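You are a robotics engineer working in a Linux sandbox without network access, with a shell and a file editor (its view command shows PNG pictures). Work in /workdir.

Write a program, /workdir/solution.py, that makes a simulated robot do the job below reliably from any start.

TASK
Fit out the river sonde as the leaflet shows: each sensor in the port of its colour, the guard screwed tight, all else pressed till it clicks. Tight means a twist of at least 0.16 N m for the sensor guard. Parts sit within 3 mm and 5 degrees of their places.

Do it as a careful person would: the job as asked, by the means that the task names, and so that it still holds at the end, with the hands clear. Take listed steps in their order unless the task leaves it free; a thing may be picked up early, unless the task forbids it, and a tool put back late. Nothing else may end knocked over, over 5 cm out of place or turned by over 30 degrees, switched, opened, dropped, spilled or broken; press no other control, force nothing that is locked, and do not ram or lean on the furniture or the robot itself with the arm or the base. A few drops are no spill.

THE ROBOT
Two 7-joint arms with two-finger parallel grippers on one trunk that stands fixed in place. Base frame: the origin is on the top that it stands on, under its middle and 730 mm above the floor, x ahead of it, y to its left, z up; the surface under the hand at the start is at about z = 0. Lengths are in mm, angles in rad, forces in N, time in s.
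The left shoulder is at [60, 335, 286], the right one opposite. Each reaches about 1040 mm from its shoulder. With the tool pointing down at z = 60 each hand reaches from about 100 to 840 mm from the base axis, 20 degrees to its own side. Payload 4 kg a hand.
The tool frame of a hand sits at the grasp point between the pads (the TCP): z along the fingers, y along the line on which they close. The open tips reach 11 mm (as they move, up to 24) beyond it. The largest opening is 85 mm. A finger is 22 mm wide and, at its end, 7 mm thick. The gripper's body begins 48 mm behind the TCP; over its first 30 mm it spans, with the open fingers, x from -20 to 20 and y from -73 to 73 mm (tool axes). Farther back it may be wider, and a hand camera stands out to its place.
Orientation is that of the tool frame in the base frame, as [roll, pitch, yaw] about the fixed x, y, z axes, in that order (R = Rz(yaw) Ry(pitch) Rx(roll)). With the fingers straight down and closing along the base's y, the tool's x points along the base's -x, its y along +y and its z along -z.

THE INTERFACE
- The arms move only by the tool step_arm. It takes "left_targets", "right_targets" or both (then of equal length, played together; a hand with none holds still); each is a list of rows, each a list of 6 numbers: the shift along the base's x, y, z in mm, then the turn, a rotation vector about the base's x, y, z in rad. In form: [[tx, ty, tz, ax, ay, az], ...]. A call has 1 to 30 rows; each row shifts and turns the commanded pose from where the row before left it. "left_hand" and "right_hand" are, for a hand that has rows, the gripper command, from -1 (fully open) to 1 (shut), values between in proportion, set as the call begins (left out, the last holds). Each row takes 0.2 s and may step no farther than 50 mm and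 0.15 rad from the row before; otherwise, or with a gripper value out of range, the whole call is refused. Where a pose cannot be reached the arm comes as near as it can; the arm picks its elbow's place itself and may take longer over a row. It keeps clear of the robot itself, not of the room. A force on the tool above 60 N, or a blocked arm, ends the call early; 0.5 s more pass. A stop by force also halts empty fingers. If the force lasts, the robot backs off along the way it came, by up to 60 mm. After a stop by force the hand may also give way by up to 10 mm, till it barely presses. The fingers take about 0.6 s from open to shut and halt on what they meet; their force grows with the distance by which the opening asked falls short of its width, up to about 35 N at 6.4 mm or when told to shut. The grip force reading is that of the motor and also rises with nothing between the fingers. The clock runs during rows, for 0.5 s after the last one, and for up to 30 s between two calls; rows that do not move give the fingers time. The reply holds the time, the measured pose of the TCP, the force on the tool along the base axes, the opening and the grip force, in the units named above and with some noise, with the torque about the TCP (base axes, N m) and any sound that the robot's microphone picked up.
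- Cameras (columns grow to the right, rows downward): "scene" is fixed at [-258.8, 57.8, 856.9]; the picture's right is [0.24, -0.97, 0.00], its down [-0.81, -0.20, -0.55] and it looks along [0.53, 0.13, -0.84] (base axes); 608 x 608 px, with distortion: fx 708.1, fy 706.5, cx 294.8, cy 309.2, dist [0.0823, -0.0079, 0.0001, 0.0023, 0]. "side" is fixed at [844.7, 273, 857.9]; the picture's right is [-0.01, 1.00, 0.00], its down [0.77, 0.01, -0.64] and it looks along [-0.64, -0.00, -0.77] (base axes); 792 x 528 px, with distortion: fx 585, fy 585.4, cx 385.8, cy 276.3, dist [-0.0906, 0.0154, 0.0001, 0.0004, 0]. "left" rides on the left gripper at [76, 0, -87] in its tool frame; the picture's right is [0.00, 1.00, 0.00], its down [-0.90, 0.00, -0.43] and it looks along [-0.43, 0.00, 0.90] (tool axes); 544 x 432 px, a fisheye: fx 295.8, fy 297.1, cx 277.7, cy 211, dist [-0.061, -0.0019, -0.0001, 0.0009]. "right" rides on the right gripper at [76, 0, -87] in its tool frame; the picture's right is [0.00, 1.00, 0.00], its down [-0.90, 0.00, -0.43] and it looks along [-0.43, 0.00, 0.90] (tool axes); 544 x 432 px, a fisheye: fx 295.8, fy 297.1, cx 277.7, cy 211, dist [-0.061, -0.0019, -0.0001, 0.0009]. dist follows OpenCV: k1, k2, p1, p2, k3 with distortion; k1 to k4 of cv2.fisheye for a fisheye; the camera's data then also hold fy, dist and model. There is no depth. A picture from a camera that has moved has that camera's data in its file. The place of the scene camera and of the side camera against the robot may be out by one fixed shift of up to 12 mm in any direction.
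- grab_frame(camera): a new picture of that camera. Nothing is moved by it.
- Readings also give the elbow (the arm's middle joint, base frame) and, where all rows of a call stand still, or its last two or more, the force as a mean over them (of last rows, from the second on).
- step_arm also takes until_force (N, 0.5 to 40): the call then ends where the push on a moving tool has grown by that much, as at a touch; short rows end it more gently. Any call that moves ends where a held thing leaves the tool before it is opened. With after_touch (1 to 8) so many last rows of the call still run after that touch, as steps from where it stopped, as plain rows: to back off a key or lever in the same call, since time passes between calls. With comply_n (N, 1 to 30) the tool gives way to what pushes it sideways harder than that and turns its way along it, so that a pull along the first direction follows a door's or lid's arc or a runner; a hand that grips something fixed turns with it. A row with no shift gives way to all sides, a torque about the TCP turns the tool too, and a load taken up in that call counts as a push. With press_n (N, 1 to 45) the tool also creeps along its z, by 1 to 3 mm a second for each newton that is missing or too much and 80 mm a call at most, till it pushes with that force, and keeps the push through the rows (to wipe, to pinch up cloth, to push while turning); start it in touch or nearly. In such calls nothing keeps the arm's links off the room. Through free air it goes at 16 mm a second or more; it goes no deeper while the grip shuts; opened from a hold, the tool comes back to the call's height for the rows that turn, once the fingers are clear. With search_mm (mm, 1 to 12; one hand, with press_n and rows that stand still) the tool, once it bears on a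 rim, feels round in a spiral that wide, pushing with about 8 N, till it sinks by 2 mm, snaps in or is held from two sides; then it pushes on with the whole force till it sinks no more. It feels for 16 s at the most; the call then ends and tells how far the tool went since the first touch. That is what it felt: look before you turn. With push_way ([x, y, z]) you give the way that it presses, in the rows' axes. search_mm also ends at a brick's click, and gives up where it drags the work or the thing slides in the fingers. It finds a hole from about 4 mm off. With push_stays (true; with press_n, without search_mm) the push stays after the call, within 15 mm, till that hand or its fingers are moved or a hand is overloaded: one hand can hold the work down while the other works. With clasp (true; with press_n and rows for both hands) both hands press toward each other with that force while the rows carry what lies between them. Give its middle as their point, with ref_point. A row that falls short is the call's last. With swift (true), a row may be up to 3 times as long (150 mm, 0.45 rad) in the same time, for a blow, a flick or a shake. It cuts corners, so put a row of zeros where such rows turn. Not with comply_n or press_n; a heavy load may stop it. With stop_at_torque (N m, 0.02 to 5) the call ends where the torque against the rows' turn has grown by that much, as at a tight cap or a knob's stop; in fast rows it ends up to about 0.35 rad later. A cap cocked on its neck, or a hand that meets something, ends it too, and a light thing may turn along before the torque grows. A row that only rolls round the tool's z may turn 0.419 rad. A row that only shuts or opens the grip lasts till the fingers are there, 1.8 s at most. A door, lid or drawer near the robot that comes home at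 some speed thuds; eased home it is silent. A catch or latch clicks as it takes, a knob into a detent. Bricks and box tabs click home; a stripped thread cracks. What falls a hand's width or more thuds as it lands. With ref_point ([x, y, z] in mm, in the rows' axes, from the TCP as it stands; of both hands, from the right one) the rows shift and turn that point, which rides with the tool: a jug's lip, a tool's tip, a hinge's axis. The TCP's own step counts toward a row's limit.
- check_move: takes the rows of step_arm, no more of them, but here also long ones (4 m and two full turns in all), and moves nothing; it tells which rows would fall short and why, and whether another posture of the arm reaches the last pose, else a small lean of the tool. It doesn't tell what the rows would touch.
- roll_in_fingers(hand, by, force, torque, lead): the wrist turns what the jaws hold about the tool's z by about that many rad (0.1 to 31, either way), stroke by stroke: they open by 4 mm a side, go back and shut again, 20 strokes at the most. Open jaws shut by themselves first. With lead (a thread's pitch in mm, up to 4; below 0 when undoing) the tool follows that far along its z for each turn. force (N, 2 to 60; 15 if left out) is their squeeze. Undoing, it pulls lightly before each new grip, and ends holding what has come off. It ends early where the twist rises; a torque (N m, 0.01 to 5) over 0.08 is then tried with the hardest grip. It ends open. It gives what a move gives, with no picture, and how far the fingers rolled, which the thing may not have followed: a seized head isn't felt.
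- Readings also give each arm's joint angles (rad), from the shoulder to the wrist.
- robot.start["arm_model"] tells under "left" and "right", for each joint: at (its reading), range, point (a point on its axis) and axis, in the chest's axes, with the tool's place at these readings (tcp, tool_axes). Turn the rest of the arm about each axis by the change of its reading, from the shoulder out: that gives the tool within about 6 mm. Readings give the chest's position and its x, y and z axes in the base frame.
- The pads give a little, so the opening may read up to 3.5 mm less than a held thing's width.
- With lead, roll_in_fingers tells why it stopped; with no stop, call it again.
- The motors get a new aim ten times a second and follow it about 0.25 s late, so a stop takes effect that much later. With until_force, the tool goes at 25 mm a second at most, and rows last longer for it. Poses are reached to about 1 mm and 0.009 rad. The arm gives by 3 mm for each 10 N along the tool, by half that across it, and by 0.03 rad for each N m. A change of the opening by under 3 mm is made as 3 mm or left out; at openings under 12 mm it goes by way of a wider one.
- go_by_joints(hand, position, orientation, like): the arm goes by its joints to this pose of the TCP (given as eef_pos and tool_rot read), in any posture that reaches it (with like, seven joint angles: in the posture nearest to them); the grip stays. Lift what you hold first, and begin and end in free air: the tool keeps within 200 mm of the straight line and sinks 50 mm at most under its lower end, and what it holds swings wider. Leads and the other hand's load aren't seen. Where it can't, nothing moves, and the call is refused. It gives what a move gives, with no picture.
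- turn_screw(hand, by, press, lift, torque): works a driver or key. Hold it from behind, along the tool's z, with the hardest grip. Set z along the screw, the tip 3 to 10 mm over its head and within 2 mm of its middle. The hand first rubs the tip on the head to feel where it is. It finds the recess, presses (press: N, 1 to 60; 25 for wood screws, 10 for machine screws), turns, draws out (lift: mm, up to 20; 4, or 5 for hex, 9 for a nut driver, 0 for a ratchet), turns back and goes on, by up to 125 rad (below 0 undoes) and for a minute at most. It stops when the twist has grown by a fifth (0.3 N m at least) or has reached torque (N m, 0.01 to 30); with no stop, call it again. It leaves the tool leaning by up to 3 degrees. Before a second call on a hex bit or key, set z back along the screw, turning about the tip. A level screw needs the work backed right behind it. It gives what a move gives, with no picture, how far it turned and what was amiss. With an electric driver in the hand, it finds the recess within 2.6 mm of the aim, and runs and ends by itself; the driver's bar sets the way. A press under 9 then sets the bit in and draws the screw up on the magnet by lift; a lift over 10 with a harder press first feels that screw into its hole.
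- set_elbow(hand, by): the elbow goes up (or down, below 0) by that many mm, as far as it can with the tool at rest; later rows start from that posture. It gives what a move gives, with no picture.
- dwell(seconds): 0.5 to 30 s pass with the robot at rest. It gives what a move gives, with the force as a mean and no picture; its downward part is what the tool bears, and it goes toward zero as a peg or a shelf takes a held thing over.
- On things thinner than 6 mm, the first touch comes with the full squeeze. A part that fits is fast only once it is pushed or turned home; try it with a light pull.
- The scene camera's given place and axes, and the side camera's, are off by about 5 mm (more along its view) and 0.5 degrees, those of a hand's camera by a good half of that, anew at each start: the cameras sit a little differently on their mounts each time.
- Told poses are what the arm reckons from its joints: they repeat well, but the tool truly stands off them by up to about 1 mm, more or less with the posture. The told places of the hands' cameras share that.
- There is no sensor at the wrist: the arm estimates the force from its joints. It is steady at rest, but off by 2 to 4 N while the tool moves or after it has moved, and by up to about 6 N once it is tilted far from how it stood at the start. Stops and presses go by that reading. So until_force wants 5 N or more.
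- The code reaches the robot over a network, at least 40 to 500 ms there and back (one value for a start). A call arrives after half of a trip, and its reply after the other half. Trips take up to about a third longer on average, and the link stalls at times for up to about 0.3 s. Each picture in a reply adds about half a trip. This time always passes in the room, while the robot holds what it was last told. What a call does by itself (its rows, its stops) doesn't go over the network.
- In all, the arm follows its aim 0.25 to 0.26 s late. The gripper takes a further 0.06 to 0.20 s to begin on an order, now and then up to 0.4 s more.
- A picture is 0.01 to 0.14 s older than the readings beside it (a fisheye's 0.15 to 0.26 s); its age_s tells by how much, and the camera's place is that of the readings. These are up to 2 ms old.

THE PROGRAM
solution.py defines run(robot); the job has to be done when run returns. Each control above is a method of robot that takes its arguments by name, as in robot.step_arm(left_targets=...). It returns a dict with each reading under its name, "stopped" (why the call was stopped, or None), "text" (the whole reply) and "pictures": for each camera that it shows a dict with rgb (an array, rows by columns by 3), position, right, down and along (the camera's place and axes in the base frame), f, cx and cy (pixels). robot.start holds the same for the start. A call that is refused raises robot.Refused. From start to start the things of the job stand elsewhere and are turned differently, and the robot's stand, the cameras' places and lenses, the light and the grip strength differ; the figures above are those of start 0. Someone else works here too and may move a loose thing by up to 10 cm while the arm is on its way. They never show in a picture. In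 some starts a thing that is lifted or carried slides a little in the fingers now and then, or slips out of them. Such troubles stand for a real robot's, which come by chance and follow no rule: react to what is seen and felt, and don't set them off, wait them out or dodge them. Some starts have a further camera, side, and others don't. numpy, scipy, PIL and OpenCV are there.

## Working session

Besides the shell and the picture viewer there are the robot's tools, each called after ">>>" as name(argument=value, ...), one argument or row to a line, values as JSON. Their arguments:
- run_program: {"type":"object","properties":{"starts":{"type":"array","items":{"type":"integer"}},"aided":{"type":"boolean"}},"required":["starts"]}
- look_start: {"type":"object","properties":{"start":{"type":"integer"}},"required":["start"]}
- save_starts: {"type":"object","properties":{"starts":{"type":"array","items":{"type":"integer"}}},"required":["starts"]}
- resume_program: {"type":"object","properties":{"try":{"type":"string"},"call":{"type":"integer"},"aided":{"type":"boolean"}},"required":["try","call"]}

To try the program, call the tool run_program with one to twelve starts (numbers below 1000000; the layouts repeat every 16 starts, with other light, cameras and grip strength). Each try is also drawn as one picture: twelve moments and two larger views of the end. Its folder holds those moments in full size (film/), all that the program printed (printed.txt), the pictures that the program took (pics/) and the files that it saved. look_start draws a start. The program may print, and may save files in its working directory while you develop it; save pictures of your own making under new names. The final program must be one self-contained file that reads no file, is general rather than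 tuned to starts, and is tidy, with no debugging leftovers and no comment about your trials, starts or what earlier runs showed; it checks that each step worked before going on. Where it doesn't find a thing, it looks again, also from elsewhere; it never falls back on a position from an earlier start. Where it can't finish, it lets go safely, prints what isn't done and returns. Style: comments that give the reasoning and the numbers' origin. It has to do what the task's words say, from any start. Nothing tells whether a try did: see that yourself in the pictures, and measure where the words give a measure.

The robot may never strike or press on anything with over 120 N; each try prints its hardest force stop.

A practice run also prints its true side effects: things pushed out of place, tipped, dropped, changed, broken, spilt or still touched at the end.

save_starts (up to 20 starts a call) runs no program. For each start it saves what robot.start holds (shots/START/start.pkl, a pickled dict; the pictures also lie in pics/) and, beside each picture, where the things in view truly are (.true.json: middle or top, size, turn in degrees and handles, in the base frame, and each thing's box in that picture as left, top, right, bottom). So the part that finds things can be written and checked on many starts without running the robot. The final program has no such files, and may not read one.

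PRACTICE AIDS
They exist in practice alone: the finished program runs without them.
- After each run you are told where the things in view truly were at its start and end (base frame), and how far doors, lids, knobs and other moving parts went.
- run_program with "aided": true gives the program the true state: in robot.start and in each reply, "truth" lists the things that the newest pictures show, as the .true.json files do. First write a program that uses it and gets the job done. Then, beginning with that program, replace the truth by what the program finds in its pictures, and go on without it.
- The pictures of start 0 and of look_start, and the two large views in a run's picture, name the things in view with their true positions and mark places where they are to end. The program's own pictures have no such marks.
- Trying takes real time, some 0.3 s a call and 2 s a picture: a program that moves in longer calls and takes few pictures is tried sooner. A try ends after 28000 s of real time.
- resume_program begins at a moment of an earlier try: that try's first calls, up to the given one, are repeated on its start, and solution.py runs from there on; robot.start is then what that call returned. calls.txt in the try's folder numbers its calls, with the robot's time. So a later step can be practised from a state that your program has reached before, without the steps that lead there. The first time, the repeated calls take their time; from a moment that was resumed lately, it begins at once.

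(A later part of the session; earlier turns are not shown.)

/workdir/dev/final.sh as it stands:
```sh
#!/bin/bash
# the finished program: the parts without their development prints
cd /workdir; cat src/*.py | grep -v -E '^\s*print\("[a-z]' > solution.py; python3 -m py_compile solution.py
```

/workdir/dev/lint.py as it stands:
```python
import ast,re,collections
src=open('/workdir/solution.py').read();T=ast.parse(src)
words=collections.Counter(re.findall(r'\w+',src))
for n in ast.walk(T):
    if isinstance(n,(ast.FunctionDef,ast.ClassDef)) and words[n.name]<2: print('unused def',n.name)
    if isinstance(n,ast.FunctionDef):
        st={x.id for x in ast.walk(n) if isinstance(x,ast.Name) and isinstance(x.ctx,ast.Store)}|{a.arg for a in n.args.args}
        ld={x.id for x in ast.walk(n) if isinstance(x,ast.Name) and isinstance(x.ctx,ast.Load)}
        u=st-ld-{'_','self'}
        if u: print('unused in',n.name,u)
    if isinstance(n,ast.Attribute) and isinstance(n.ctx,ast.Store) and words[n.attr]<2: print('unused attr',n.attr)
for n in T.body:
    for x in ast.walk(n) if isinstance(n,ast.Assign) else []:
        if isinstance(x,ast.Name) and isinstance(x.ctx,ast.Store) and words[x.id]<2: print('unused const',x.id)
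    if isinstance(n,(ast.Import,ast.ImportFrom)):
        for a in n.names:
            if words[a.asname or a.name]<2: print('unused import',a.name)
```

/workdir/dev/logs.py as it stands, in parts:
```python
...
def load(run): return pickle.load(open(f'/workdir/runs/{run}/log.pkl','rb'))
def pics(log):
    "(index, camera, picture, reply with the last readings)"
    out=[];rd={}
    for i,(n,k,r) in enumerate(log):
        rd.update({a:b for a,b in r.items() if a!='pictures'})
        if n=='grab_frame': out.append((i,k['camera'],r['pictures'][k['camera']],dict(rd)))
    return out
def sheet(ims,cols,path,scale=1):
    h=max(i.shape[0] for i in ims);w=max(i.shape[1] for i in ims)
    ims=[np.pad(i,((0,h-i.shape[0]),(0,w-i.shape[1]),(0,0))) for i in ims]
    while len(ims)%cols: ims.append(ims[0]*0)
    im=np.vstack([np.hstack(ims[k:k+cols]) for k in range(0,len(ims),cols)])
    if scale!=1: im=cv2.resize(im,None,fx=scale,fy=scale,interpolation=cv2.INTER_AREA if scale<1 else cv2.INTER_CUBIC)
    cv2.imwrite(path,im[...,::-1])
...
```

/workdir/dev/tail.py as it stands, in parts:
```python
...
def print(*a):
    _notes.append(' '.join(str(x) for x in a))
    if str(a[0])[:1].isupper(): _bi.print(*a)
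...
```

```bash
cd /workdir; dev/final.sh; python3 dev/lint.py; cmp solution.py dev/versions/038_final.py; cat runs/039_start0/notes.txt | cut -c1-200 | tail -80
```

```text
310 far guard 0.74 [ 79. 242.  31.]
325 near guard 0.46 [ 70.7 234.   43.4] [ 0.86 -0.45  0.24]
325 far guard 0.57 [ 75. 243.  30.]
337 near guard 0.16 [ 75.  217.8  55.6] [ 0.85 -0.44  0.29]
337 far guard 0.57 [ 71. 244.  31.]
349 near guard 0.13 [ 73.9 220.5  53.6] [ 0.89 -0.39  0.23]
349 truth guard [([72.0, 247.0, 28.0], -104.0, 90)]
361 stock holder 0.82 [386. 261.   0.]
361 stock sinker 0.94 [ 36. 139.  -0.]
361 far guard 0.67 [ 77. 243.  32.]
374 near guard 0.22 [ 80.9 222.7  49.9] [-0.86  0.42 -0.28]
374 far guard 0.55 [ 81. 242.  33.]
386 near guard 0.14 [ 73.8 220.3  56.3] [-0.96  0.26 -0.03]
386 far guard 0.53 [ 81. 241.  37.]
398 near guard 0.47 [ 72.4 233.   44.5] [ 0.85 -0.46  0.26]
398 truth guard [([72.0, 247.0, 28.0], -104.0, 90)]
415 stock holder 0.78 [386. 261.   0.]
415 stock sinker 0.94 [ 36. 139.  -0.]
415 far guard 0.67 [289.  83.  93.]
428 near guard 0.1 [297.1  95.3  53.9] [0.44 0.47 0.76]
428 far guard 0.52 [273.  89.  83.]
441 near guard 0.18 [275.6 114.4  61.5] [0.12 0.38 0.92]
441 far guard 0.48 [288.  83.  94.]
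455 near guard 0.13 [296.7 103.2  56.4] [-0.48 -0.33 -0.81]
455 truth guard [([72.0, 247.0, 28.0], -104.0, 90)]
470 stock holder 0.79 [386. 261.   0.]
470 stock sinker 0.86 [ 36. 139.  -0.]
470 far guard 0.68 [ 80. 253.  35.]
480 near guard 0.32 [ 82.5 226.   51. ] [-0.93  0.35 -0.13]
480 far guard 0.52 [ 78. 247.  31.]
490 near guard 0.13 [ 72.1 221.9  53.5] [-0.96  0.27 -0.09]
490 far guard 0.49 [ 84. 239.  34.]
502 near guard 0.39 [ 71.  233.   44.5] [ 0.84 -0.47  0.27]
502 truth guard [([72.0, 247.0, 28.0], -104.0, 90)]
514 stock holder 0.8 [384. 261.   0.]
514 stock sinker 0.85 [ 36. 139.  -0.]
514 far guard 0.63 [284. 112.  59.]
528 near guard 0.11 [288.  128.8  67.3] [ 0.2   0.02 -0.98]
528 far guard 0.48 [294. 115.  78.]
542 near guard 0.2 [265.8 108.   64.6] [ 0.89  0.31 -0.32]
542 far guard 0.47 [300. 118.  90.]
555 near guard 0.13 [292.6 127.   69.2] [ 0.21 -0.08 -0.97]
555 truth guard [([72.0, 247.0, 28.0], -104.0, 90)]
568 stock holder 0.81 [384. 261.   0.]
568 stock sinker 0.87 [ 36. 139.  -0.]
568 far guard 0.69 [ 78. 243.  30.]
580 near guard 0.19 [ 78.9 222.3  50.8] [-0.93  0.34 -0.16]
580 far guard 0.62 [279. 113.  69.]
593 near guard 0.18 [258.1 102.4  63.8] [-0.01  0.36  0.93]
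593 far guard 0.56 [ 64. 257.  43.]
604 near guard 0.49 [ 65.6 237.2  43.4] [ 0.85 -0.45  0.28]
604 truth guard [([72.0, 247.0, 28.0], -104.0, 90)]
604 Trouble: the guard is nowhere to be seen
618 stock holder 0.78 [386. 261.   0.]
618 stock sinker 0.94 [ 36. 139.  -0.]
618 far guard 0.66 [ 75. 243.  34.]
628 near guard 0.12 [ 71.5 219.9  57.7] [-0.95  0.31 -0.07]
628 far guard 0.53 [ 69. 244.  32.]
638 near guard 0.16 [ 70.5 217.4  56.9] [ 0.87 -0.41  0.27]
638 far guard 0.51 [ 77. 242.  33.]
648 near guard 0.27 [ 73.7 222.3  51.6] [-0.81  0.48 -0.35]
648 truth guard [([72.0, 247.0, 28.0], -104.0, 90)]
661 stock holder 0.8 [386. 261.   0.]
661 stock sinker 0.95 [ 36. 139.  -0.]
661 far guard 0.54 [284. 117.  66.]
676 near guard 0.17 [284.6 123.   89.4] [ 0.32  0.41 -0.85]
676 far guard 0.47 [352. 232.  25.]
689 near guard 0.06 [384.8 240.   37. ] [-0.6 -0.8  0. ]
689 far guard 0.4 [ 84. 243.  12.]
703 near guard 0.35 [ 70.5 245.7  19.3] [-0.93  0.26  0.25]
703 truth guard [([72.0, 247.0, 28.0], -104.0, 90)]
719 stock holder 0.74 [386. 261.   0.]
719 stock sinker 0.94 [ 36. 139.  -0.]
719 far guard 0.67 [289.  86.  92.]
732 near guard 0.18 [300.  108.4  58.2] [-0.6  -0.28 -0.75]
732 far guard 0.49 [278.  80.  93.]
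746 near guard 0.17 [266.6 112.3  70.8] [ 0.19 -0.4  -0.9 ]
746 far guard 0.46 [274.  90.  83.]
759 near guard 0.17 [269.4 106.9  49.6] [ 0.25 -0.22 -0.94]
759 truth guard [([72.0, 247.0, 28.0], -104.0, 90)]
```

```bash
cd /workdir; cat dev/logs.py; ls runs/039_start0 | head -20; ls runs/039_start0/pics | sed -n 60,100p; grep -n TRUNK -A6 src/*.py | head -40
```

```text
import pickle,glob,numpy as np,cv2
def load(run): return pickle.load(open(f'/workdir/runs/{run}/log.pkl','rb'))
def pics(log):
    "(index, camera, picture, reply with the last readings)"
    out=[];rd={}
    for i,(n,k,r) in enumerate(log):
        rd.update({a:b for a,b in r.items() if a!='pictures'})
        if n=='grab_frame': out.append((i,k['camera'],r['pictures'][k['camera']],dict(rd)))
    return out
def sheet(ims,cols,path,scale=1):
    h=max(i.shape[0] for i in ims);w=max(i.shape[1] for i in ims)
    ims=[np.pad(i,((0,h-i.shape[0]),(0,w-i.shape[1]),(0,0))) for i in ims]
    while len(ims)%cols: ims.append(ims[0]*0)
    im=np.vstack([np.hstack(ims[k:k+cols]) for k in range(0,len(ims),cols)])
    if scale!=1: im=cv2.resize(im,None,fx=scale,fy=scale,interpolation=cv2.INTER_AREA if scale<1 else cv2.INTER_CUBIC)
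    cv2.imwrite(path,im[...,::-1])
def survey(n): return load(glob.glob(f'/workdir/runs/01[12]_start{n}')[0].split('/')[-1])
def show(log,a=0,b=None,name=None):
    for i,(n,k,r) in list(enumerate(log))[a:b]:
        if n in('check_move','start'): continue
        s=k.get('hand') or k.get('camera') or ('left' if 'left_targets' in k else 'right')
        if n=='grab_frame': print(i,'look',s); continue
        o={a:(round(v,2) if isinstance(v,float) else v) for a,v in k.items() if 'targets' not in a and a not in('hand','like','position','orientation')}
        t=k.get(s+'_targets'); d=(len(t),np.sum(t,0).round(1)[:3].tolist()) if t else n
        tr=[(x['centre'],x['yaw'],x['tilt']) for x in r.get('truth',[]) if name and name in x['name'] and 'holder' not in x['name']]
        print(i,s[0],d,o or '','->',r.get('refused') or (r.get('t'),r[s+'_eef_pos'],'F',r[s+'_wrist_force'],'w',r[s+'_opening']),r.get('heard') or '',(r.get('stopped') or '')[:70],tr or '')
calls.txt
film
film.png
log.pkl
notes.txt
pics
printed.txt
solution.py
224_left.png
230_left.json
230_left.png
236_left.json
236_left.png
242_left.json
242_left.png
246_left.json
246_left.png
249_left.json
249_left.png
269_left.json
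269_left.png
273_left.json
273_left.png
279_left.json
279_left.png
283_left.json
283_left.png
287_left.json
287_left.png
291_left.json
291_left.png
296_left.json
296_left.png
302_left.json
302_left.png
308_left.json
308_left.png
312_left.json
312_left.png
316_left.json
316_left.png
320_left.json
320_left.png
330_right.json
330_right.png
340_left.json
340_left.png
344_left.json
344_left.png
src/10_geo.py:42:TRUNK = (((0, 0, 0), (0, 0, 60), 50), ((-75, 0, 100), (45, 0, 100), 38),
src/10_geo.py-43-         ((0, 0, 105), (-225, 0, 1000), 28))
src/10_geo.py-44-
src/10_geo.py-45-UP = np.array([0.0, 0.0, 1.0])
src/10_geo.py-46-DEG = np.pi / 180
src/10_geo.py-47-
src/10_geo.py-48-
--
src/40_arm.py:131:        d = [to_segment(points, a, b) - r for a, b, r in TRUNK] + [points[..., 2]] * ("bench" not in ignore)
src/40_arm.py-132-        for name, body in self.things.items():
src/40_arm.py-133-            if name not in ignore:
src/40_arm.py-134-                beyond = np.abs((points - body.middle) @ spin(UP * body.angle)[:, :2]) - body.half
src/40_arm.py-135-                aside = np.linalg.norm(np.maximum(beyond, 0), axis=-1) + np.minimum(beyond.max(-1), 0) - body.radius
src/40_arm.py-136-                over = points[..., 2] - body.top
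src/40_arm.py-137-                d.append(np.where((aside > 0) & (over > 0), np.hypot(aside, over), np.maximum(aside, over)))
--
src/50_job.py:248:        for a, b, radius in TRUNK:
src/50_job.py-249-            for centre in np.linspace(a, b, int(np.linalg.norm(np.subtract(b, a)) / radius) + 2):
src/50_job.py-250-                view.hide_ball(centre, radius + 8)
src/50_job.py-251-        if self.room.leaflet is not None:
src/50_job.py-252-            foot, inward = self.room.leaflet
src/50_job.py-253-            slope = np.linspace(-4, LEAFLET_H + 5, 8)[:, None] * (UP + LEAFLET_LEAN * inward)
src/50_job.py-254-            strips = np.linspace(-1, 1, 11)[:, None] * (LEAFLET_W / 2 + 6) * np.cross(UP, inward)
```

```bash
cd /workdir/dev; export OMP_NUM_THREADS=1; python3 -c "
from logs import *
log=load('039_start0')
P=[p for p in pics(log) if 295<=p[0]<=350]
print([(p[0],p[1]) for p in P])
sheet([p[2]['rgb'] for p in P[:9]],3,'o.png',0.9)
"
```

```text
[(298, 'left'), (302, 'left'), (310, 'left'), (317, 'left'), (321, 'left'), (325, 'left'), (329, 'left'), (333, 'left'), (337, 'left'), (341, 'left'), (345, 'left'), (349, 'left')]
```

View /workdir/dev/o.png

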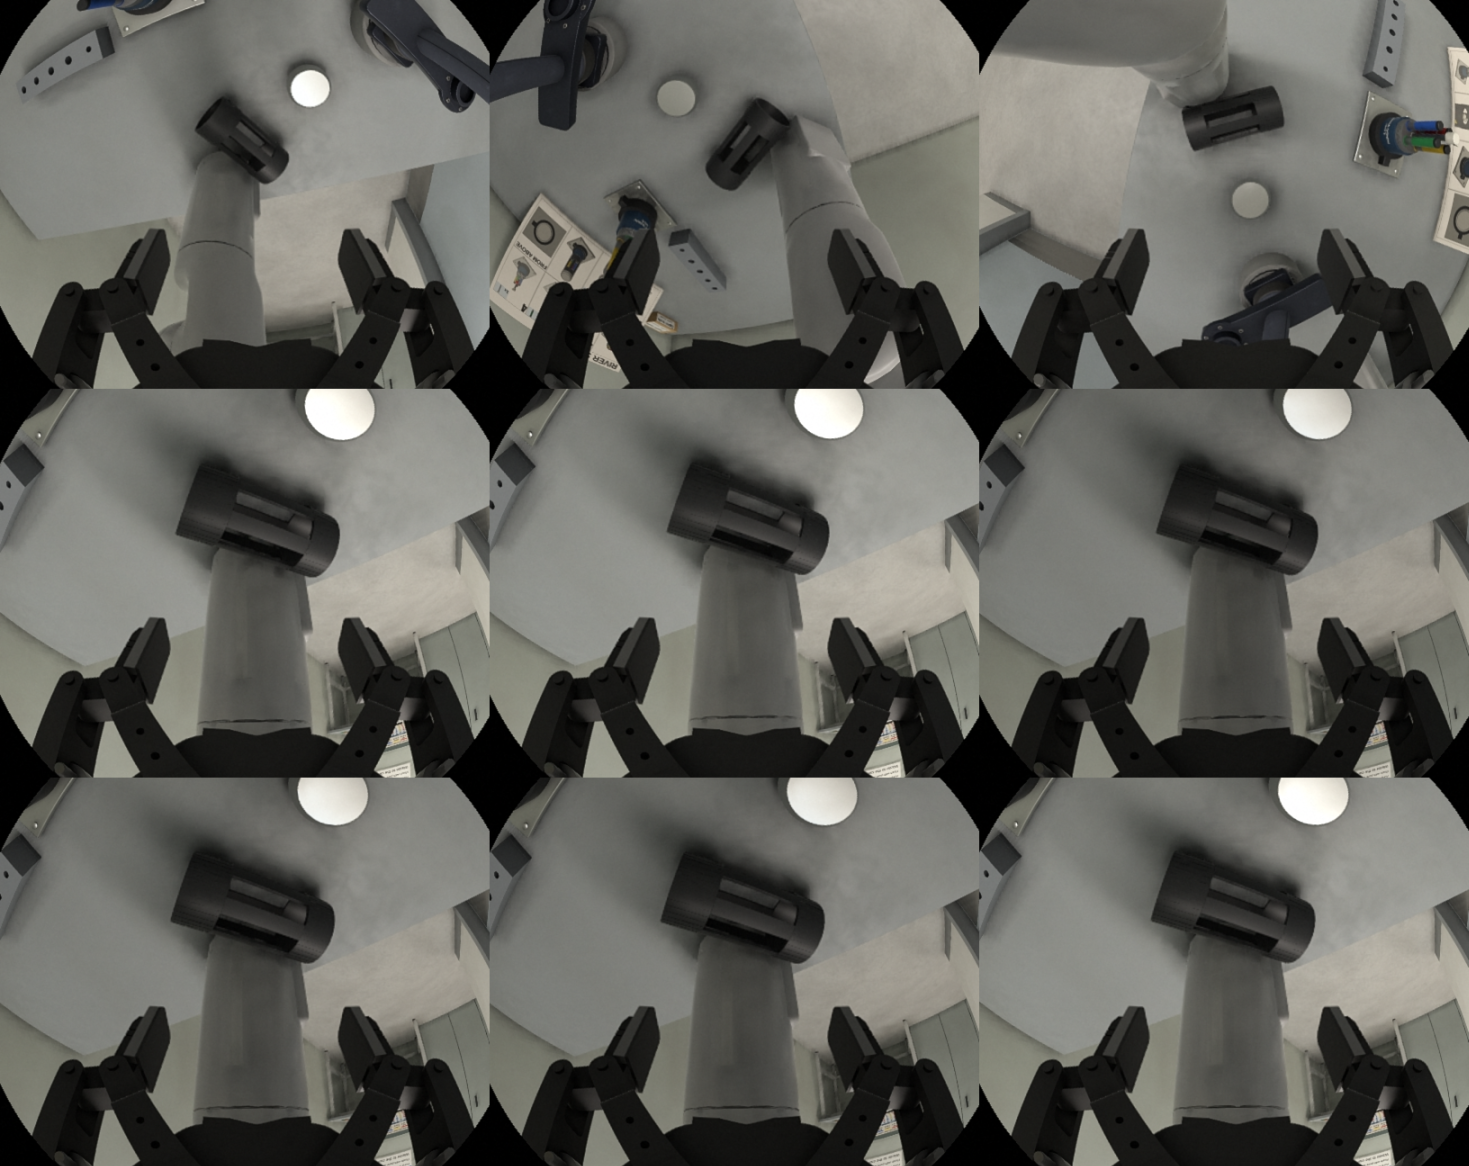

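```bash
cd /workdir/dev; cat off.py; cat mkreplay.py; cat mkres.py; cat mkdrop.sh; sed -n 1,428p ../src/40_arm.py
```

```text
import sys,numpy as np,time,types
sys.path[:0]=['/workdir','/workdir/dev']
import solution as S
from logs import *
from scipy.spatial.transform import Rotation as Rot
np.set_printoptions(precision=2,suppress=True,linewidth=170)
class A:
    def __init__(s,side): s.side=side; s.mount=np.zeros(6)
def views(log,arms=None,keep=lambda i:True):
    arms=arms or {k:A(k) for k in('left','right')}; out=[]
    st=log[0][2]
    for c,a in arms.items():
        if hasattr(a,'camera'): continue
        t=st['pictures'][c];a.camera=S.in_hand((np.array(st[c+'_eef_pos']),Rot.from_euler('xyz',st[c+'_tool_rot']).as_matrix()),(t['position'],Rot.from_matrix(np.array([t[k] for k in ("right","down","along")]).T).as_matrix()))
    for i,c,p,rd in pics(log):
        if c not in arms or not keep(i): continue
        a=arms[c]; a.pose=(np.array(rd[c+'_eef_pos']),Rot.from_euler('xyz',rd[c+'_tool_rot']).as_matrix())
        v=S.View(p,a); v.i=i; v.rd=rd; v.raw=p['rgb']; v.truth=truth(log[i][2]); out.append(v)
    return out
NAMES={'optical sensor':'yellow','turbidity sensor':'red','pH sensor':'blue','conductivity sensor':'green','sensor wiper':'wiper','sensor guard':'guard','steel sinker':'sinker','sonde leaflet':'leaflet','sensor holder':'holder'}
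def truth(r): return {NAMES.get(t['name'],t['name']):t for t in r.get('truth',[])}
def draw(v,outl,z=4,pad=25,gain=150):
    px=[v.pixels(o[2]) for o in outl if o[0] is v];al=np.vstack(px)
    lo=np.maximum(al.min(0).astype(int)-pad,0);hi=al.max(0).astype(int)+pad
    im=np.clip(v.rgb[lo[1]:hi[1],lo[0]:hi[0]]*gain,0,255).astype(np.uint8)
    if z is None: z=min(440/im.shape[0],300/im.shape[1])
    im=cv2.resize(im,None,fx=z,fy=z,interpolation=cv2.INTER_CUBIC)
    for p in al: cv2.circle(im,tuple((((p-lo+.5)*z-.5)*4).round().astype(int).tolist()),4,(255,0,255),-1,cv2.LINE_AA,2)
    return im
def calibrated(run,c=None):
    "all views of a run with both cameras calibrated"
    V=views(load(run))
    m=S.search_sonde(S.Area(V[:10],(280,30),(130,200),20,cell=3))[1]
    for side in('left','right'):
        W=[v for v in V[:10] if v.arm.side==side];a=W[0].arm
        s=S.search_sonde(S.Area(W[1:],m[0][:2],15,25,cell=1))[1]
        S.calibrate(a,W[1:],s)
    return V
def episodes(V):
    "(name, views before the grip, view at the grip, views while held)"
    out=[]
    for k,v in enumerate(V):
        w=v.rd[v.arm.side+'_opening'];w0=V[k-1].rd[V[k-1].arm.side+'_opening']
        if k>11 and V[k-1].arm is v.arm and w<w0-10 and w<60 and v.tool[0][2]<V[k-1].tool[0][2]-20 and v.tool[0][2]<125 and (w<16 or w>50):
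            held=[]
            for u in V[k+1:]:
                if u.arm is not v.arm or abs(u.rd[u.arm.side+'_opening']-w)>3.5: break
                held.append(u)
            T={**V[k-2].truth,**V[k-1].truth,**v.truth}
            name=min((n for n in T if n in S.PARTS),key=lambda n:np.linalg.norm(np.array(T[n]['centre'][:2])-v.tool[0][:2]))
            out.append((name,V[k-2:k],v,held))
    return out
def prepared(run,keep=lambda i:True):
    "log, calibrated views, a job with the room"
    L=load(run);first=[i for i,(n,k,r) in enumerate(L) if n=='grab_frame'][:10];V=views(L,keep=lambda i:i in first or keep(i))
    m=S.search_sonde(S.Area(V[:2]))[1];J=S.Job.__new__(S.Job);J.room=S.Room();J.room.leaflet=S.search_leaflet(S.Area(V[:2],cell=4),m[1])[1]
    for side in('left','right'):
        W=[v for v in V[2:10] if v.arm.side==side];S.calibrate(W[0].arm,W,S.search_sonde(S.Area(W,m[0][:2],20,25,cell=1))[1])
    J.sonde=W[0].arm.sonde
    return L,V,J
"mkreplay.py RUN a b name [extra.py]: replays calls a..b of RUN and prints the truth after each"
from logs import *
import sys
run,a,b,name=sys.argv[1:5];L=load(run)
calls=[(i,n,k) for i,(n,k,r) in enumerate(L) if int(a)<=i<=int(b) and n not in('check_move','grab_frame')]
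extra=open(sys.argv[5]).read() if len(sys.argv)>5 else 'def more(robot,tell): pass'
open('/workdir/solution.py','w').write(f'''
import numpy as np
CALLS={calls!r}
{extra}
def run(robot):
    def tell(tag,r):
        for cam in("right","scene"):
            T=[t for t in robot.grab_frame(camera=cam).get("truth",[]) if {name!r} in t["name"]]
            if T: break
        print(tag,r.get("right_eef_pos"),r.get("right_tool_rot"),r.get("right_ft_torque"),r.get("heard"),r.get("stopped"),[(t["centre"],t["yaw"],t["tilt"]) for t in T])
    tell("start",robot.start)
    for i,n,k in CALLS: tell(i,getattr(robot,n)(**k))
    more(robot,tell)
''')
"mkres.py RUN NAME body.py : a solution that goes on in RUN's state, NAME being astray"
from off import *
import base64,subprocess
run,name,body=sys.argv[1:4]
L,V,J=prepared(run);st=dict(L[0][2]);st['pictures']={k:{a:b for a,b in p.items() if a!='rgb'} for k,p in st['pictures'].items()};st.pop('truth',0)
arms={v.arm.side:(v.arm.mount,v.arm.sonde) for v in V}
for v in V[:10]: J.masked(v)
A=S.Area(V[:10],J.sonde[0][:2],490);h=S.search_holder(A,[True]*5)[1];slots=S.sort_sensors(A,h)+['wiper']
import json
T={}
for n,k,r in L[:60]: T.update(truth(r))
g=S.right_way_round(V[:10],S.search_guard(A)[1]);k=S.search_sinker(A)[1]
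if 'guard' in T:
    c=np.array(T['guard']['centre']);g=S.at_rest('guard',c,g[1][:,2])
def plain(x):
    if isinstance(x,np.ndarray): return ('__a',x.tolist())
    if isinstance(x,dict): return {a:plain(b) for a,b in x.items()}
    if isinstance(x,(list,tuple)): return type(x)(plain(b) for b in x)
    return x.item() if isinstance(x,np.generic) else x
open('/tmp/res.py','w').write(f'''
def _un(x):
    if isinstance(x,tuple) and x and isinstance(x[0],str) and x[0]=='__a': return np.array(x[1])
    if isinstance(x,dict): return {{a:_un(b) for a,b in x.items()}}
    if isinstance(x,(list,tuple)): return type(x)(_un(b) for b in x)
    return x
_ST=_un({plain((st,arms,J.room.leaflet,h,slots,g,k))!r})
{open(body).read()}
def _run(robot):
    st,arms,leaf,h,slots,g,k=_ST;robot.start=st;job=Job(robot);name={name!r}
    job.arm.call("step_arm",right_targets=STILL,left_targets=STILL)
    for a in job.arms: a.mount,a.sonde=arms[a.side];a.aim=a.pose
    s=job.arm.sonde;job.room.leaflet,job.room.bench=leaf,(s[0],level(s[1]));job.note_sonde(s)
    job.holder,job.slots=h,slots;job.room.things["holder"]=Body(*h,HOLDER_HALF,0,HOLDER_Z)
    for i,n in enumerate(slots): job.note(n,(slot(h,i),spin(UP*(h[1]+np.pi/2))))
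    job.note("guard",g);job.note("sinker",k)
    for n in PARTS:
        job.astray.add(n);del job.loose[n],job.room.things[n]
        if n==name: break
        job.placed.append(n);job.done.append(n);job.note(n,job.seat(job.arm,n,0.))
    try: body(job,name)
    except Trouble as t: print("Stopped",t)
''')
subprocess.run(['/workdir/dev/build.sh','dev/tail.py','/tmp/res.py'])
#!/bin/bash
# mkdrop.sh name name ...
cd /workdir; L=$(python3 -c "import sys;print(sys.argv[1:])" "$@"); sed "s/DROPLIST/$L/" dev/drop.py > /tmp/drop_x.py; dev/build.sh dev/tail.py /tmp/drop_x.py


# --------------------------------------------------------------------------
# Arms. The robot keeps clear of itself but not of the room, and it picks the
# elbow's place by taking the smallest joint step for each row. So each route
# is played through on a model first.
# --------------------------------------------------------------------------
class Chain:
    """One arm's kinematics, for whole batches of poses at a time."""

    def __init__(self, start, side):
        model = start["arm_model"][side]
        origin, axes = np.array(start["chest position"]), np.array(start["chest axes"])
        self.reading = np.array(model["at"])
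        self.low, self.high = np.array(model["range"]).T
        self.points = np.array(model["point"]) @ axes + origin
        self.axes = unit(np.array(model["axis"]) @ axes)
        self.tcp = np.array(model["tcp"]) @ axes + origin
        self.tool = Rotation.from_matrix((np.array(model["tool_axes"]) @ axes).T).as_matrix()
        # With all joints at zero the arm stands straight up, its axes along z and y in turn.
        tcp, self.upright, joints, along = self.forward(np.zeros(7))
        self.signs = np.sign(along.sum(1))
        self.shoulder = at_height(joints[0], joints[1, 2])
        self.links = np.diff([joints[1, 2], joints[3, 2], joints[5, 2], tcp[2]])

    def forward(self, q):
        """The TCP, the tool's axes, and a point and the axis of each joint."""
        q = np.asarray(q, float)
        turns = spin(self.axes * (q - self.reading)[..., None])
        R, t = np.broadcast_to(np.eye(3), q.shape[:-1] + (3, 3)), np.zeros(q.shape[:-1] + (3,))
        joints, along = [], []
        for i in range(7):
            joints.append(R @ self.points[i] + t)
            along.append(R @ self.axes[i])
            R = R @ turns[..., i, :, :]
            t = joints[-1] - R @ self.points[i]
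        return R @ self.tcp + t, R @ self.tool, np.stack(joints, -2), np.stack(along, -2)

    def toward(self, q, p, R):
        """The smallest joint step toward a pose nearby, and how far off (mm) q was."""
        tcp, tool, joints, along = self.forward(q)
        J = np.concatenate([np.cross(along, tcp[..., None, :] - joints) / 1000, along], -1)
        gap = np.concatenate([(p - tcp) / 1000, turn_between(tool, R)], -1)
        step = J @ np.linalg.solve(np.swapaxes(J, -1, -2) @ J + 1e-5 * np.eye(6), gap[..., None])
        return q + np.clip(step[..., 0], -0.5, 0.5), 1000 * np.linalg.norm(gap, axis=-1)

    def posture(self, p, R, swivel=0.0):
        """Joint angles for a pose, with the elbow `swivel` off its highest place
        (NaN if out of reach): a shoulder-elbow-wrist triangle, then polished."""
        upper, fore, hand = self.links
        wrist = p - hand * R[..., 2] - self.shoulder
        span, n = np.linalg.norm(wrist, axis=-1, keepdims=True), unit(wrist)
        cos = np.clip((upper ** 2 + span ** 2 - fore ** 2) / (2 * upper * span), -0.999, 0.999)
        aside, swivel = unit(np.cross(UP, n)), np.asarray(swivel)[..., None]
        u = n * cos + np.sqrt(1 - cos ** 2) * (np.cross(n, aside) * np.cos(swivel) + aside * np.sin(swivel))
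        v = unit(wrist - upper * u)
        hinge = unit(np.cross(u, v))

        def zyz(m):
            return np.stack([np.arctan2(m[..., 1, 2], m[..., 0, 2]), np.arccos(np.clip(m[..., 2, 2], -1, 1)),
                             np.arctan2(m[..., 2, 1], -m[..., 2, 0])], -1)

        def untwisted(angles, k):
            flipped = wrap(angles * [1, -1, 1] + [np.pi, 0, np.pi])
            return np.where(np.abs(angles[..., k:k + 1]) > 0.75 * np.pi, flipped, angles)

        first = untwisted(zyz(np.stack([np.cross(hinge, u), hinge, u], -1)), 2)
        last = untwisted(zyz(np.stack([np.cross(hinge, v), hinge, v], -2) @ R @ self.upright.T), 0)
        bend = np.arccos(np.clip((u * v).sum(-1, keepdims=True), -1, 1))
        q = np.concatenate([first, bend, last], -1) * self.signs
        for _ in range(4):
            q, off = self.toward(q, p, R)
        return np.where(off[..., None] < 1, q, np.nan)

    def follow(self, q, p, R):
        """The postures that the robot will take along a dense row of poses."""
        postures = []
        for k in range(len(p)):
            for _ in range(2):
                q, off = self.toward(q, p[k], R[k])
            if off > 10:
                return None
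            postures.append(q)
        return np.array(postures)

    def slack(self, q):
        """How far the joint nearest its end still is from it."""
        return np.minimum(q - self.low, self.high - q).min(-1)


# Balls (x, y, z, radius; tool axes) round the camera and the wrist's housing, and with them round the
# hand behind its fingers: with room to spare, and tightly, when the fingers are nearly shut.
CAMERA_BALLS = [[83, 0, -97, 23], [55, 25, -160, 26], [55, -25, -160, 26]]
HAND = np.array(CAMERA_BALLS + [[0, 0, -80, 40], [0, 0, -125, 52], [0, 48, -52, 26], [0, -48, -52, 26]])
OPEN_HAND = np.vstack([HAND, [[0, 52, -2, 15], [0, -52, -2, 15]]])
SHUT_HAND = np.array(CAMERA_BALLS + [[0, y, -40, 19] for y in (-24, 0, 24)]
                     + [[0, y, -68, 20] for y in (-45, -22, 0, 22, 45)]
                     + [[0, 12, -106, 34], [0, -12, -106, 34], [0, 0, -140, 44]])
STILL = [[0.0] * 6]


def dense(poses, mm=25.0, rad=0.1):
    """Poses at small steps along straight moves through the given ones."""
    ps, Rs = [poses[0][0]], [poses[0][1]]
    for (p0, R0), (p1, R1) in zip(poses, poses[1:]):
        turn = turn_between(R0, R1)
        n = int(max(np.linalg.norm(p1 - p0) / mm, np.linalg.norm(turn) / rad) + 0.999)
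        for k in range(1, n + 1):
            ps.append(p0 + (p1 - p0) * k / n)
            Rs.append(spin(turn * k / n) @ R0)
    return np.array(ps), np.array(Rs)


def rows_along(p, R):
    return np.hstack([np.diff(p, axis=0), turn_between(R[:-1], R[1:])]).tolist()


# An upright body: a rectangle on the bench, grown by a radius, and its height.
Body = namedtuple("Body", "middle angle half radius top")


class Room:
    """What the arms have to keep clear of."""

    def __init__(self):
        self.things = {}      # bodies by name
        self.leaflet = None   # middle of its lower edge, and the level way into it
        self.bench = None     # the sonde's place, and the level way to the back wall

    def distance(self, points, ignore=()):
        d = [to_segment(points, a, b) - r for a, b, r in TRUNK] + [points[..., 2]] * ("bench" not in ignore)
        for name, body in self.things.items():
            if name not in ignore:
                beyond = np.abs((points - body.middle) @ spin(UP * body.angle)[:, :2]) - body.half
                aside = np.linalg.norm(np.maximum(beyond, 0), axis=-1) + np.minimum(beyond.max(-1), 0) - body.radius
                over = points[..., 2] - body.top
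                d.append(np.where((aside > 0) & (over > 0), np.hypot(aside, over), np.maximum(aside, over)))
        if self.leaflet is not None:
            foot, inward = self.leaflet
            deep, aside = (points - foot) @ inward, (points - foot) @ np.cross(UP, inward)
            d.append(np.max([(LEAFLET_LEAN * points[..., 2] - deep) / np.hypot(1, LEAFLET_LEAN),
                             points[..., 2] - LEAFLET_H, deep - LEAFLET_DEPTH,
                             np.abs(aside) - LEAFLET_W / 2 - 15], axis=0))
        if self.bench is not None:
            # The sonde is screwed square to the bench, near its middle: the walls
            # stand over 350 mm behind it and over 590 mm to either side.
            middle, inward = self.bench
            d.append(350 - (points - middle) @ inward)
            d.append(590 - np.abs((points - middle) @ np.cross(UP, inward)))
        return np.min(d, axis=0)


class Arm:
    """One arm: its readings, its moves and the routes that are safe for it."""

    def __init__(self, robot, side, room, readings):
        self.robot, self.side, self.room, self.readings = robot, side, room, readings
        self.chain = Chain(robot.start, side)
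        self.other = None
        self.hand = OPEN_HAND            # balls round the hand and what it holds
        told = robot.start["pictures"][side]
        axes = Rotation.from_matrix(np.array([told[k] for k in ("right", "down", "along")]).T).as_matrix()
        self.camera = in_hand(self.pose, (told["position"], axes))
        self.mount = np.zeros(6)         # the camera's error on its mount: shift and turn, in its own axes
        self.sonde = None                # the sonde as this arm reckons its place
        self.parked = False
        self.clicked = False             # whether a click was heard since this was last cleared
        self.aim = self.pose             # the commanded pose, from which rows count

    @property
    def pose(self):
        return (np.array(self.readings[self.side + "_eef_pos"]),
                Rotation.from_euler("xyz", self.readings[self.side + "_tool_rot"]).as_matrix())

    @property
    def q(self):
        return np.array(self.readings[self.side + "_joint angles"])

    @property
    def opening(self):
        return self.readings[self.side + "_opening"]

    def call(self, name, **arguments):
        try:
            reply = getattr(self.robot, name)(**arguments)
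        except self.robot.Refused as refusal:
            raise Trouble("the robot refused %s: %s" % (name, refusal))
        self.readings.update(reply)
        self.clicked |= any(word in str(reply.get("heard")) for word in ("snap", "click"))
        return reply

    def step(self, rows, opening=None, **options):
        """Plays rows, 30 to a call, and keeps track of the commanded pose."""
        if opening is not None:
            options[self.side + "_hand"] = float(np.clip(1 - 2 * opening / 85, -1, 1))
        for k in range(0, len(rows), 30):
            part = [[float(x) for x in row] for row in rows[k:k + 30]]
            reply = self.call("step_arm", **{self.side + "_targets": part}, **options)
            p, R = self.aim
            for row in part:
                p, R = p + row[:3], spin(row[3:]) @ R
            # Poses are reached to about 1 mm and 0.009 rad; more means that a
            # stop, a press or a limit has moved the commanded pose.
            short = np.linalg.norm(self.pose[0] - p) > 2.5 or angle_between(R, self.pose[1]) > 0.025
            self.aim = self.pose if short or reply["stopped"] or "press_n" in options else (p, R)
            if "left the tool" in (reply["stopped"] or ""):
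                raise Trouble("the part slipped out of the %s hand" % self.side)
            if reply["stopped"] or "out of reach" in reply["text"]:
                break
        return reply

    def move(self, p, R=None, mm=40.0, **options):
        """A straight move in rows of `mm`."""
        rows = rows_along(*dense([self.aim, (p, self.aim[1] if R is None else R)], mm, 0.12))
        return self.step(rows or STILL, **options)

    def glide(self, poses):
        """Slow straight moves through the poses."""
        if self.step(rows_along(*dense([self.aim] + poses, 10, 0.08)) + STILL)["stopped"]:
            raise Trouble("the %s arm met something" % self.side)

    def creep(self, p, force=8.0, mm=5.0):
        """A slow straight move that ends at a touch; says whether there was one.
        A stop comes 0.25 s late and the arm gives 0.3 mm/N, so 1.5 mm rows overshoot by 6 N."""
        return bool(self.move(p, mm=mm, until_force=force)["stopped"])

    def reach(self, p):
        """Creeps through what should be free air, and says whether it was. The force
        reading jumps at times, so a stop counts only if it comes twice at one place."""
        stops = []
        while self.creep(p):
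            stops.append(self.pose[0])
            if len(stops) > 3 or len(stops) > 1 and np.linalg.norm(stops[-1] - stops[-2]) < 2.5:
                return False
            self.move(self.aim[0] - 5 * unit(p - self.aim[0]))
        return True

    def settle(self, p, R=None):
        """Takes out what the arm is short of a pose close by, as its readings tell.
        About 0.3 mm of that is new with every move, so later gaps count for less."""
        R = self.aim[1] if R is None else R
        for share in (1.0, 0.6, 0.4):
            gap = np.r_[p - self.pose[0], turn_between(self.pose[1], R)]
            if np.linalg.norm(gap[:2]) < 0.45 and abs(gap[2]) < 0.8 and np.linalg.norm(gap[3:]) < 0.005:
                return
            n = int(max(np.linalg.norm(gap[:3]) / 10, np.linalg.norm(gap[3:]) / 0.1)) + 1
            self.step([share * gap / n] * n + STILL)
        if np.linalg.norm(p - self.pose[0]) > 3 or angle_between(R, self.pose[1]) > 0.03:
            raise Trouble("the %s arm falls short of its aim" % self.side)

    def grip(self, opening):
        """Opens or shuts the fingers and gives them their 0.6 s."""
        self.step(STILL * 3, opening=opening)
        return self.opening

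    def look(self):
        """A picture is up to 0.26 s old and the arm lags as much, so it rests first."""
        self.step(STILL)
        return View(self.robot.grab_frame(camera=self.side)["pictures"][self.side], self)

    def balls(self, q, hand):
        """Centres and radii of balls that cover the arm in these postures."""
        tcp, tool, joints, _ = self.chain.forward(q)
        shoulder, elbow, wrist = (joints[..., k, None, :] for k in (1, 3, 5))
        share = np.linspace(0, 1, 6)[1:, None]
        centres = [shoulder + share[1:] * (elbow - shoulder), elbow + share * (wrist - elbow),
                   wrist + share[:2] * 1.1 * (tcp[..., None, :] - wrist),
                   tcp[..., None, :] + hand[:, :3] @ np.swapaxes(tool, -1, -2)]
        return np.concatenate(centres, -2), np.r_[[50.0] * 4, [46.0] * 7, hand[:, 3]]

    def clearance(self, q, hand, ignore=(), other_q=None):
        """The least gap between the arm and the room, the shoulders' columns and the other arm."""
        centres, radii = self.balls(q, hand)
        gap = self.room.distance(centres, ignore)
        for arm in (self, self.other):
            column = to_segment(centres, at_height(arm.chain.shoulder, 0), arm.chain.shoulder) - 50
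            gap = np.minimum(gap, column)
        theirs, sizes = self.other.balls(self.other.q if other_q is None else other_q, OPEN_HAND)
        gap = np.minimum(gap, (cdist(centres.reshape(-1, 3), theirs) - sizes - 25).min(-1).reshape(gap.shape))
        return (gap - radii).min(-1)

    def rest(self):
        """The posture to wait in: upright over its own foot, so that the other arm can
        pass beneath the hand, which is turned inward if a wall is near."""
        inward = -np.sign(self.chain.shoulder[1]) * self.chain.signs[0]
        for turn in (0.0, 0.3, 0.6):
            posture = np.array([inward * turn, -0.25, 0, 0.6, 0, 1.85, np.clip(self.q[6], -2.4, 2.4)])
            centres, radii = self.balls(posture, OPEN_HAND)
            if (self.room.distance(centres) - radii).min() > 28:
                break
        return posture

    def rate(self, options, hand=HAND, ignore=(), other_q=None):
        """For each option, a list of poses to go through: how awkward it is for this arm (inf:
        impossible), and the best posture for its first pose. The other arm is taken to be at rest."""
        p = np.array([[pose[0] for pose in option] for option in options])
        R = np.array([[pose[1] for pose in option] for option in options])
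        costs, firsts, waiting = [], [], self.other.rest() if other_q is None else other_q
        for swivel in (0.0, 0.45, -0.45):
            q = self.chain.posture(p, R, swivel)
            reached = ~np.isnan(q).any(-1)
            q = np.nan_to_num(q)
            slack, gap = self.chain.slack(q), self.clearance(q, hand, ignore, waiting)
            cost = (4 * np.clip(0.35 - slack, 0, None) + np.clip(50 - gap, 0, None) / 30
                    + 2 * np.clip(0.6 - q[..., 3], 0, None)             # a stretched elbow
                    + np.clip(0.35 - np.abs(q[..., 5]), 0, None))       # a straight wrist
            possible = reached & (slack > 0.05) & (gap > 6) & (q[..., 3] > 0.3)
            smooth = (np.abs(np.diff(q, axis=1)).max(-1) < 1.2).all(-1)
            costs.append(np.where(possible.all(-1) & smooth, cost.max(-1) + abs(swivel), np.inf))
            firsts.append(q[:, 0])
        best = np.argmin(costs, axis=0)
        return np.min(costs, axis=0), np.array(firsts)[best, np.arange(len(options))]

    def route(self, goal, stations, then):
        """Dense poses to the goal, or None. They follow an even turn of all joints through the
        given postures, which keeps these off their ends, and are raised as far as the room demands."""
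        legs = zip([self.q] + stations, stations)
        even = np.vstack([np.linspace(a, b, int(np.abs(b - a).max() / 0.15) + 2) for a, b in legs])
        p, R, _, _ = self.chain.forward(even)
        share = np.linspace(0, 1, len(p))[:, None]
        p = p + (1 - share) * (self.aim[0] - p[0]) + share * (goal[0] - p[-1])
        R[0], R[-1] = self.aim[1], goal[1]
        ends, best = self.clearance(even[[0, -1]], self.hand), (-np.inf, None)
        for floor in (0, 190, 225, 260, 300, 340, 385, 430):
            raised = [(at_height(a, max(a[2], floor)), b) for a, b in zip(p, R)]
            path = dense([self.aim] + raised + [goal])
            postures = self.chain.follow(self.q, *path)
            if postures is None or self.chain.slack(postures).min() < min(0.03, self.chain.slack(self.q) - 0.005):
                continue
            # 25 mm of room is wanted, but less has to do near an end that has less.
            wanted, gap = np.full(len(postures), 25.0), self.clearance(postures, self.hand)
            for end, pose in zip(ends, (self.aim, goal)):
                wanted = np.minimum(wanted, end - 3 + 0.1 * np.linalg.norm((path[0] - pose[0])[:, :2], axis=1))
            onward = self.chain.follow(postures[-1], *dense([goal] + then))
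            if onward is None or self.chain.slack(onward).min() < 0.03 or (gap < np.minimum(wanted, 6)).any():
                continue
            if (gap >= wanted).all():
                return path
            best = max(best, ((gap - wanted).min(), path), key=lambda b: b[0])
        return best[1]

    def robot_agrees(self, path, then):
        """Asks the robot, which knows its own body best, about a route."""
        keep = np.unique(np.linspace(0, len(path[0]) - 1, 30 - len(then)).round().astype(int))
        p = np.array(list(path[0][keep]) + [pose[0] for pose in then])
        R = np.array(list(path[1][keep]) + [pose[1] for pose in then])
        try:
            return len(p) < 2 or "every row is in reach" in self.robot.check_move(
                **{self.side + "_targets": rows_along(p, R)})["text"]
        except self.robot.Refused:      # too long to be asked about in one go
            return True

    def by_joints(self, posture):
        """Goes by the joints if that way is free; it also puts the elbow back up."""
        even = np.linspace(self.q, posture, 40)
        gap = self.clearance(even, self.hand)
        if gap.min() < min(25, gap[0] - 3, gap[-1] - 3):
            return False
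        p, R, _, _ = self.chain.forward(posture)
        try:
            reply = self.call("go_by_joints", hand=self.side, position=p.tolist(), like=posture.tolist(),
                              orientation=Rotation.from_matrix(R).as_euler("xyz").tolist())
        except Trouble:
            return False
        self.aim = self.pose
        return not reply["stopped"]

    def detours(self, posture):
        """The best of many random postures by way of which to get round what blocks the even turn."""
        shifts = np.random.default_rng(0).normal(size=(400, 7)) * [0.5, 0.45, 0.1, 0.5, 0.4, 0.4, 0.1]
        vias = (self.q + posture) / 2 + shifts
        legs = np.concatenate([np.linspace(end + 0 * vias, vias, 9)[2:] for end in (self.q, posture)])
        cost = (np.clip(35 - self.clearance(legs, self.hand).min(0), 0, None) / 8 + np.linalg.norm(shifts, axis=1)
                + 10 * (self.chain.slack(vias) < 0.2) + 10 * (vias[:, 3] < 0.5))
        return vias[np.argsort(cost)[:4]]

    def travel(self, poses, posture, opening=None, detour=False):
        """Goes to the first pose so that straight moves through the others can follow."""
        goal, then = poses[0], list(poses[1:])
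        if detour:
            path = next(filter(None, (self.route(goal, [via, posture], then) for via in self.detours(posture))), None)
        else:
            path = self.route(goal, [posture], then)
            if path is None:
                here = self.chain.posture(*self.pose)
                drifted = np.abs(here - self.q).max() > 0.25 and self.chain.slack(here) > 0.03
                if drifted and self.by_joints(here):
                    path = self.route(goal, [posture], then)
            if path is None and self.by_joints(posture):
                path = self.route(goal, [posture], then)
        if path is None or not self.robot_agrees(path, then):
            return False
        self.parked = False
        # A part is carried at 75 mm/s, so that it isn't flung if it slips.
        path = thinned(*path) if self.hand is OPEN_HAND else dense(list(zip(*thinned(*path))), 15, 0.08)
        reply = self.step(rows_along(*path) + STILL, opening=opening)
        if reply["stopped"]:
            raise Trouble("the %s arm met something on its way" % self.side)
        return np.linalg.norm(self.pose[0] - goal[0]) < 4

    def go_to_best(self, options, extra=0.0, opening=None, **rating):
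        """Travels to the handiest option that works and returns its index."""
        cost, postures = self.rate(options, **rating)
        cost = cost + extra + 0.1 * np.abs(postures - self.q).max(-1)
        for detour, count in ((False, 6), (True, 4)):
            for k in np.argsort(cost)[:count]:
                if np.isfinite(cost[k]) and self.travel(options[k], postures[k], opening, detour):
                    return k
        raise NoWay("the %s arm finds no way there" % self.side)

    def park(self):
        posture = self.rest()
        if not self.parked and not any(self.travel([self.chain.forward(posture)[:2]], posture, detour=detour)
                                       for detour in (False, True)):
            raise Trouble("the %s arm can't get out of the way" % self.side)
        self.parked = True


def thinned(p, R):
    """Drops poses from a dense route as long as a row stays under 45 mm and 0.14 rad."""
    keep = [0]
    for k in range(1, len(p) - 1):
        step = p[k + 1] - p[keep[-1]]
        corner = to_segment(p[k], p[keep[-1]], p[k + 1]) > 2
        if corner or np.linalg.norm(step) > 45 or angle_between(R[keep[-1]], R[k + 1]) > 0.14:
            keep.append(k)
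    keep.append(len(p) - 1)
    return p[keep], R[keep]
```

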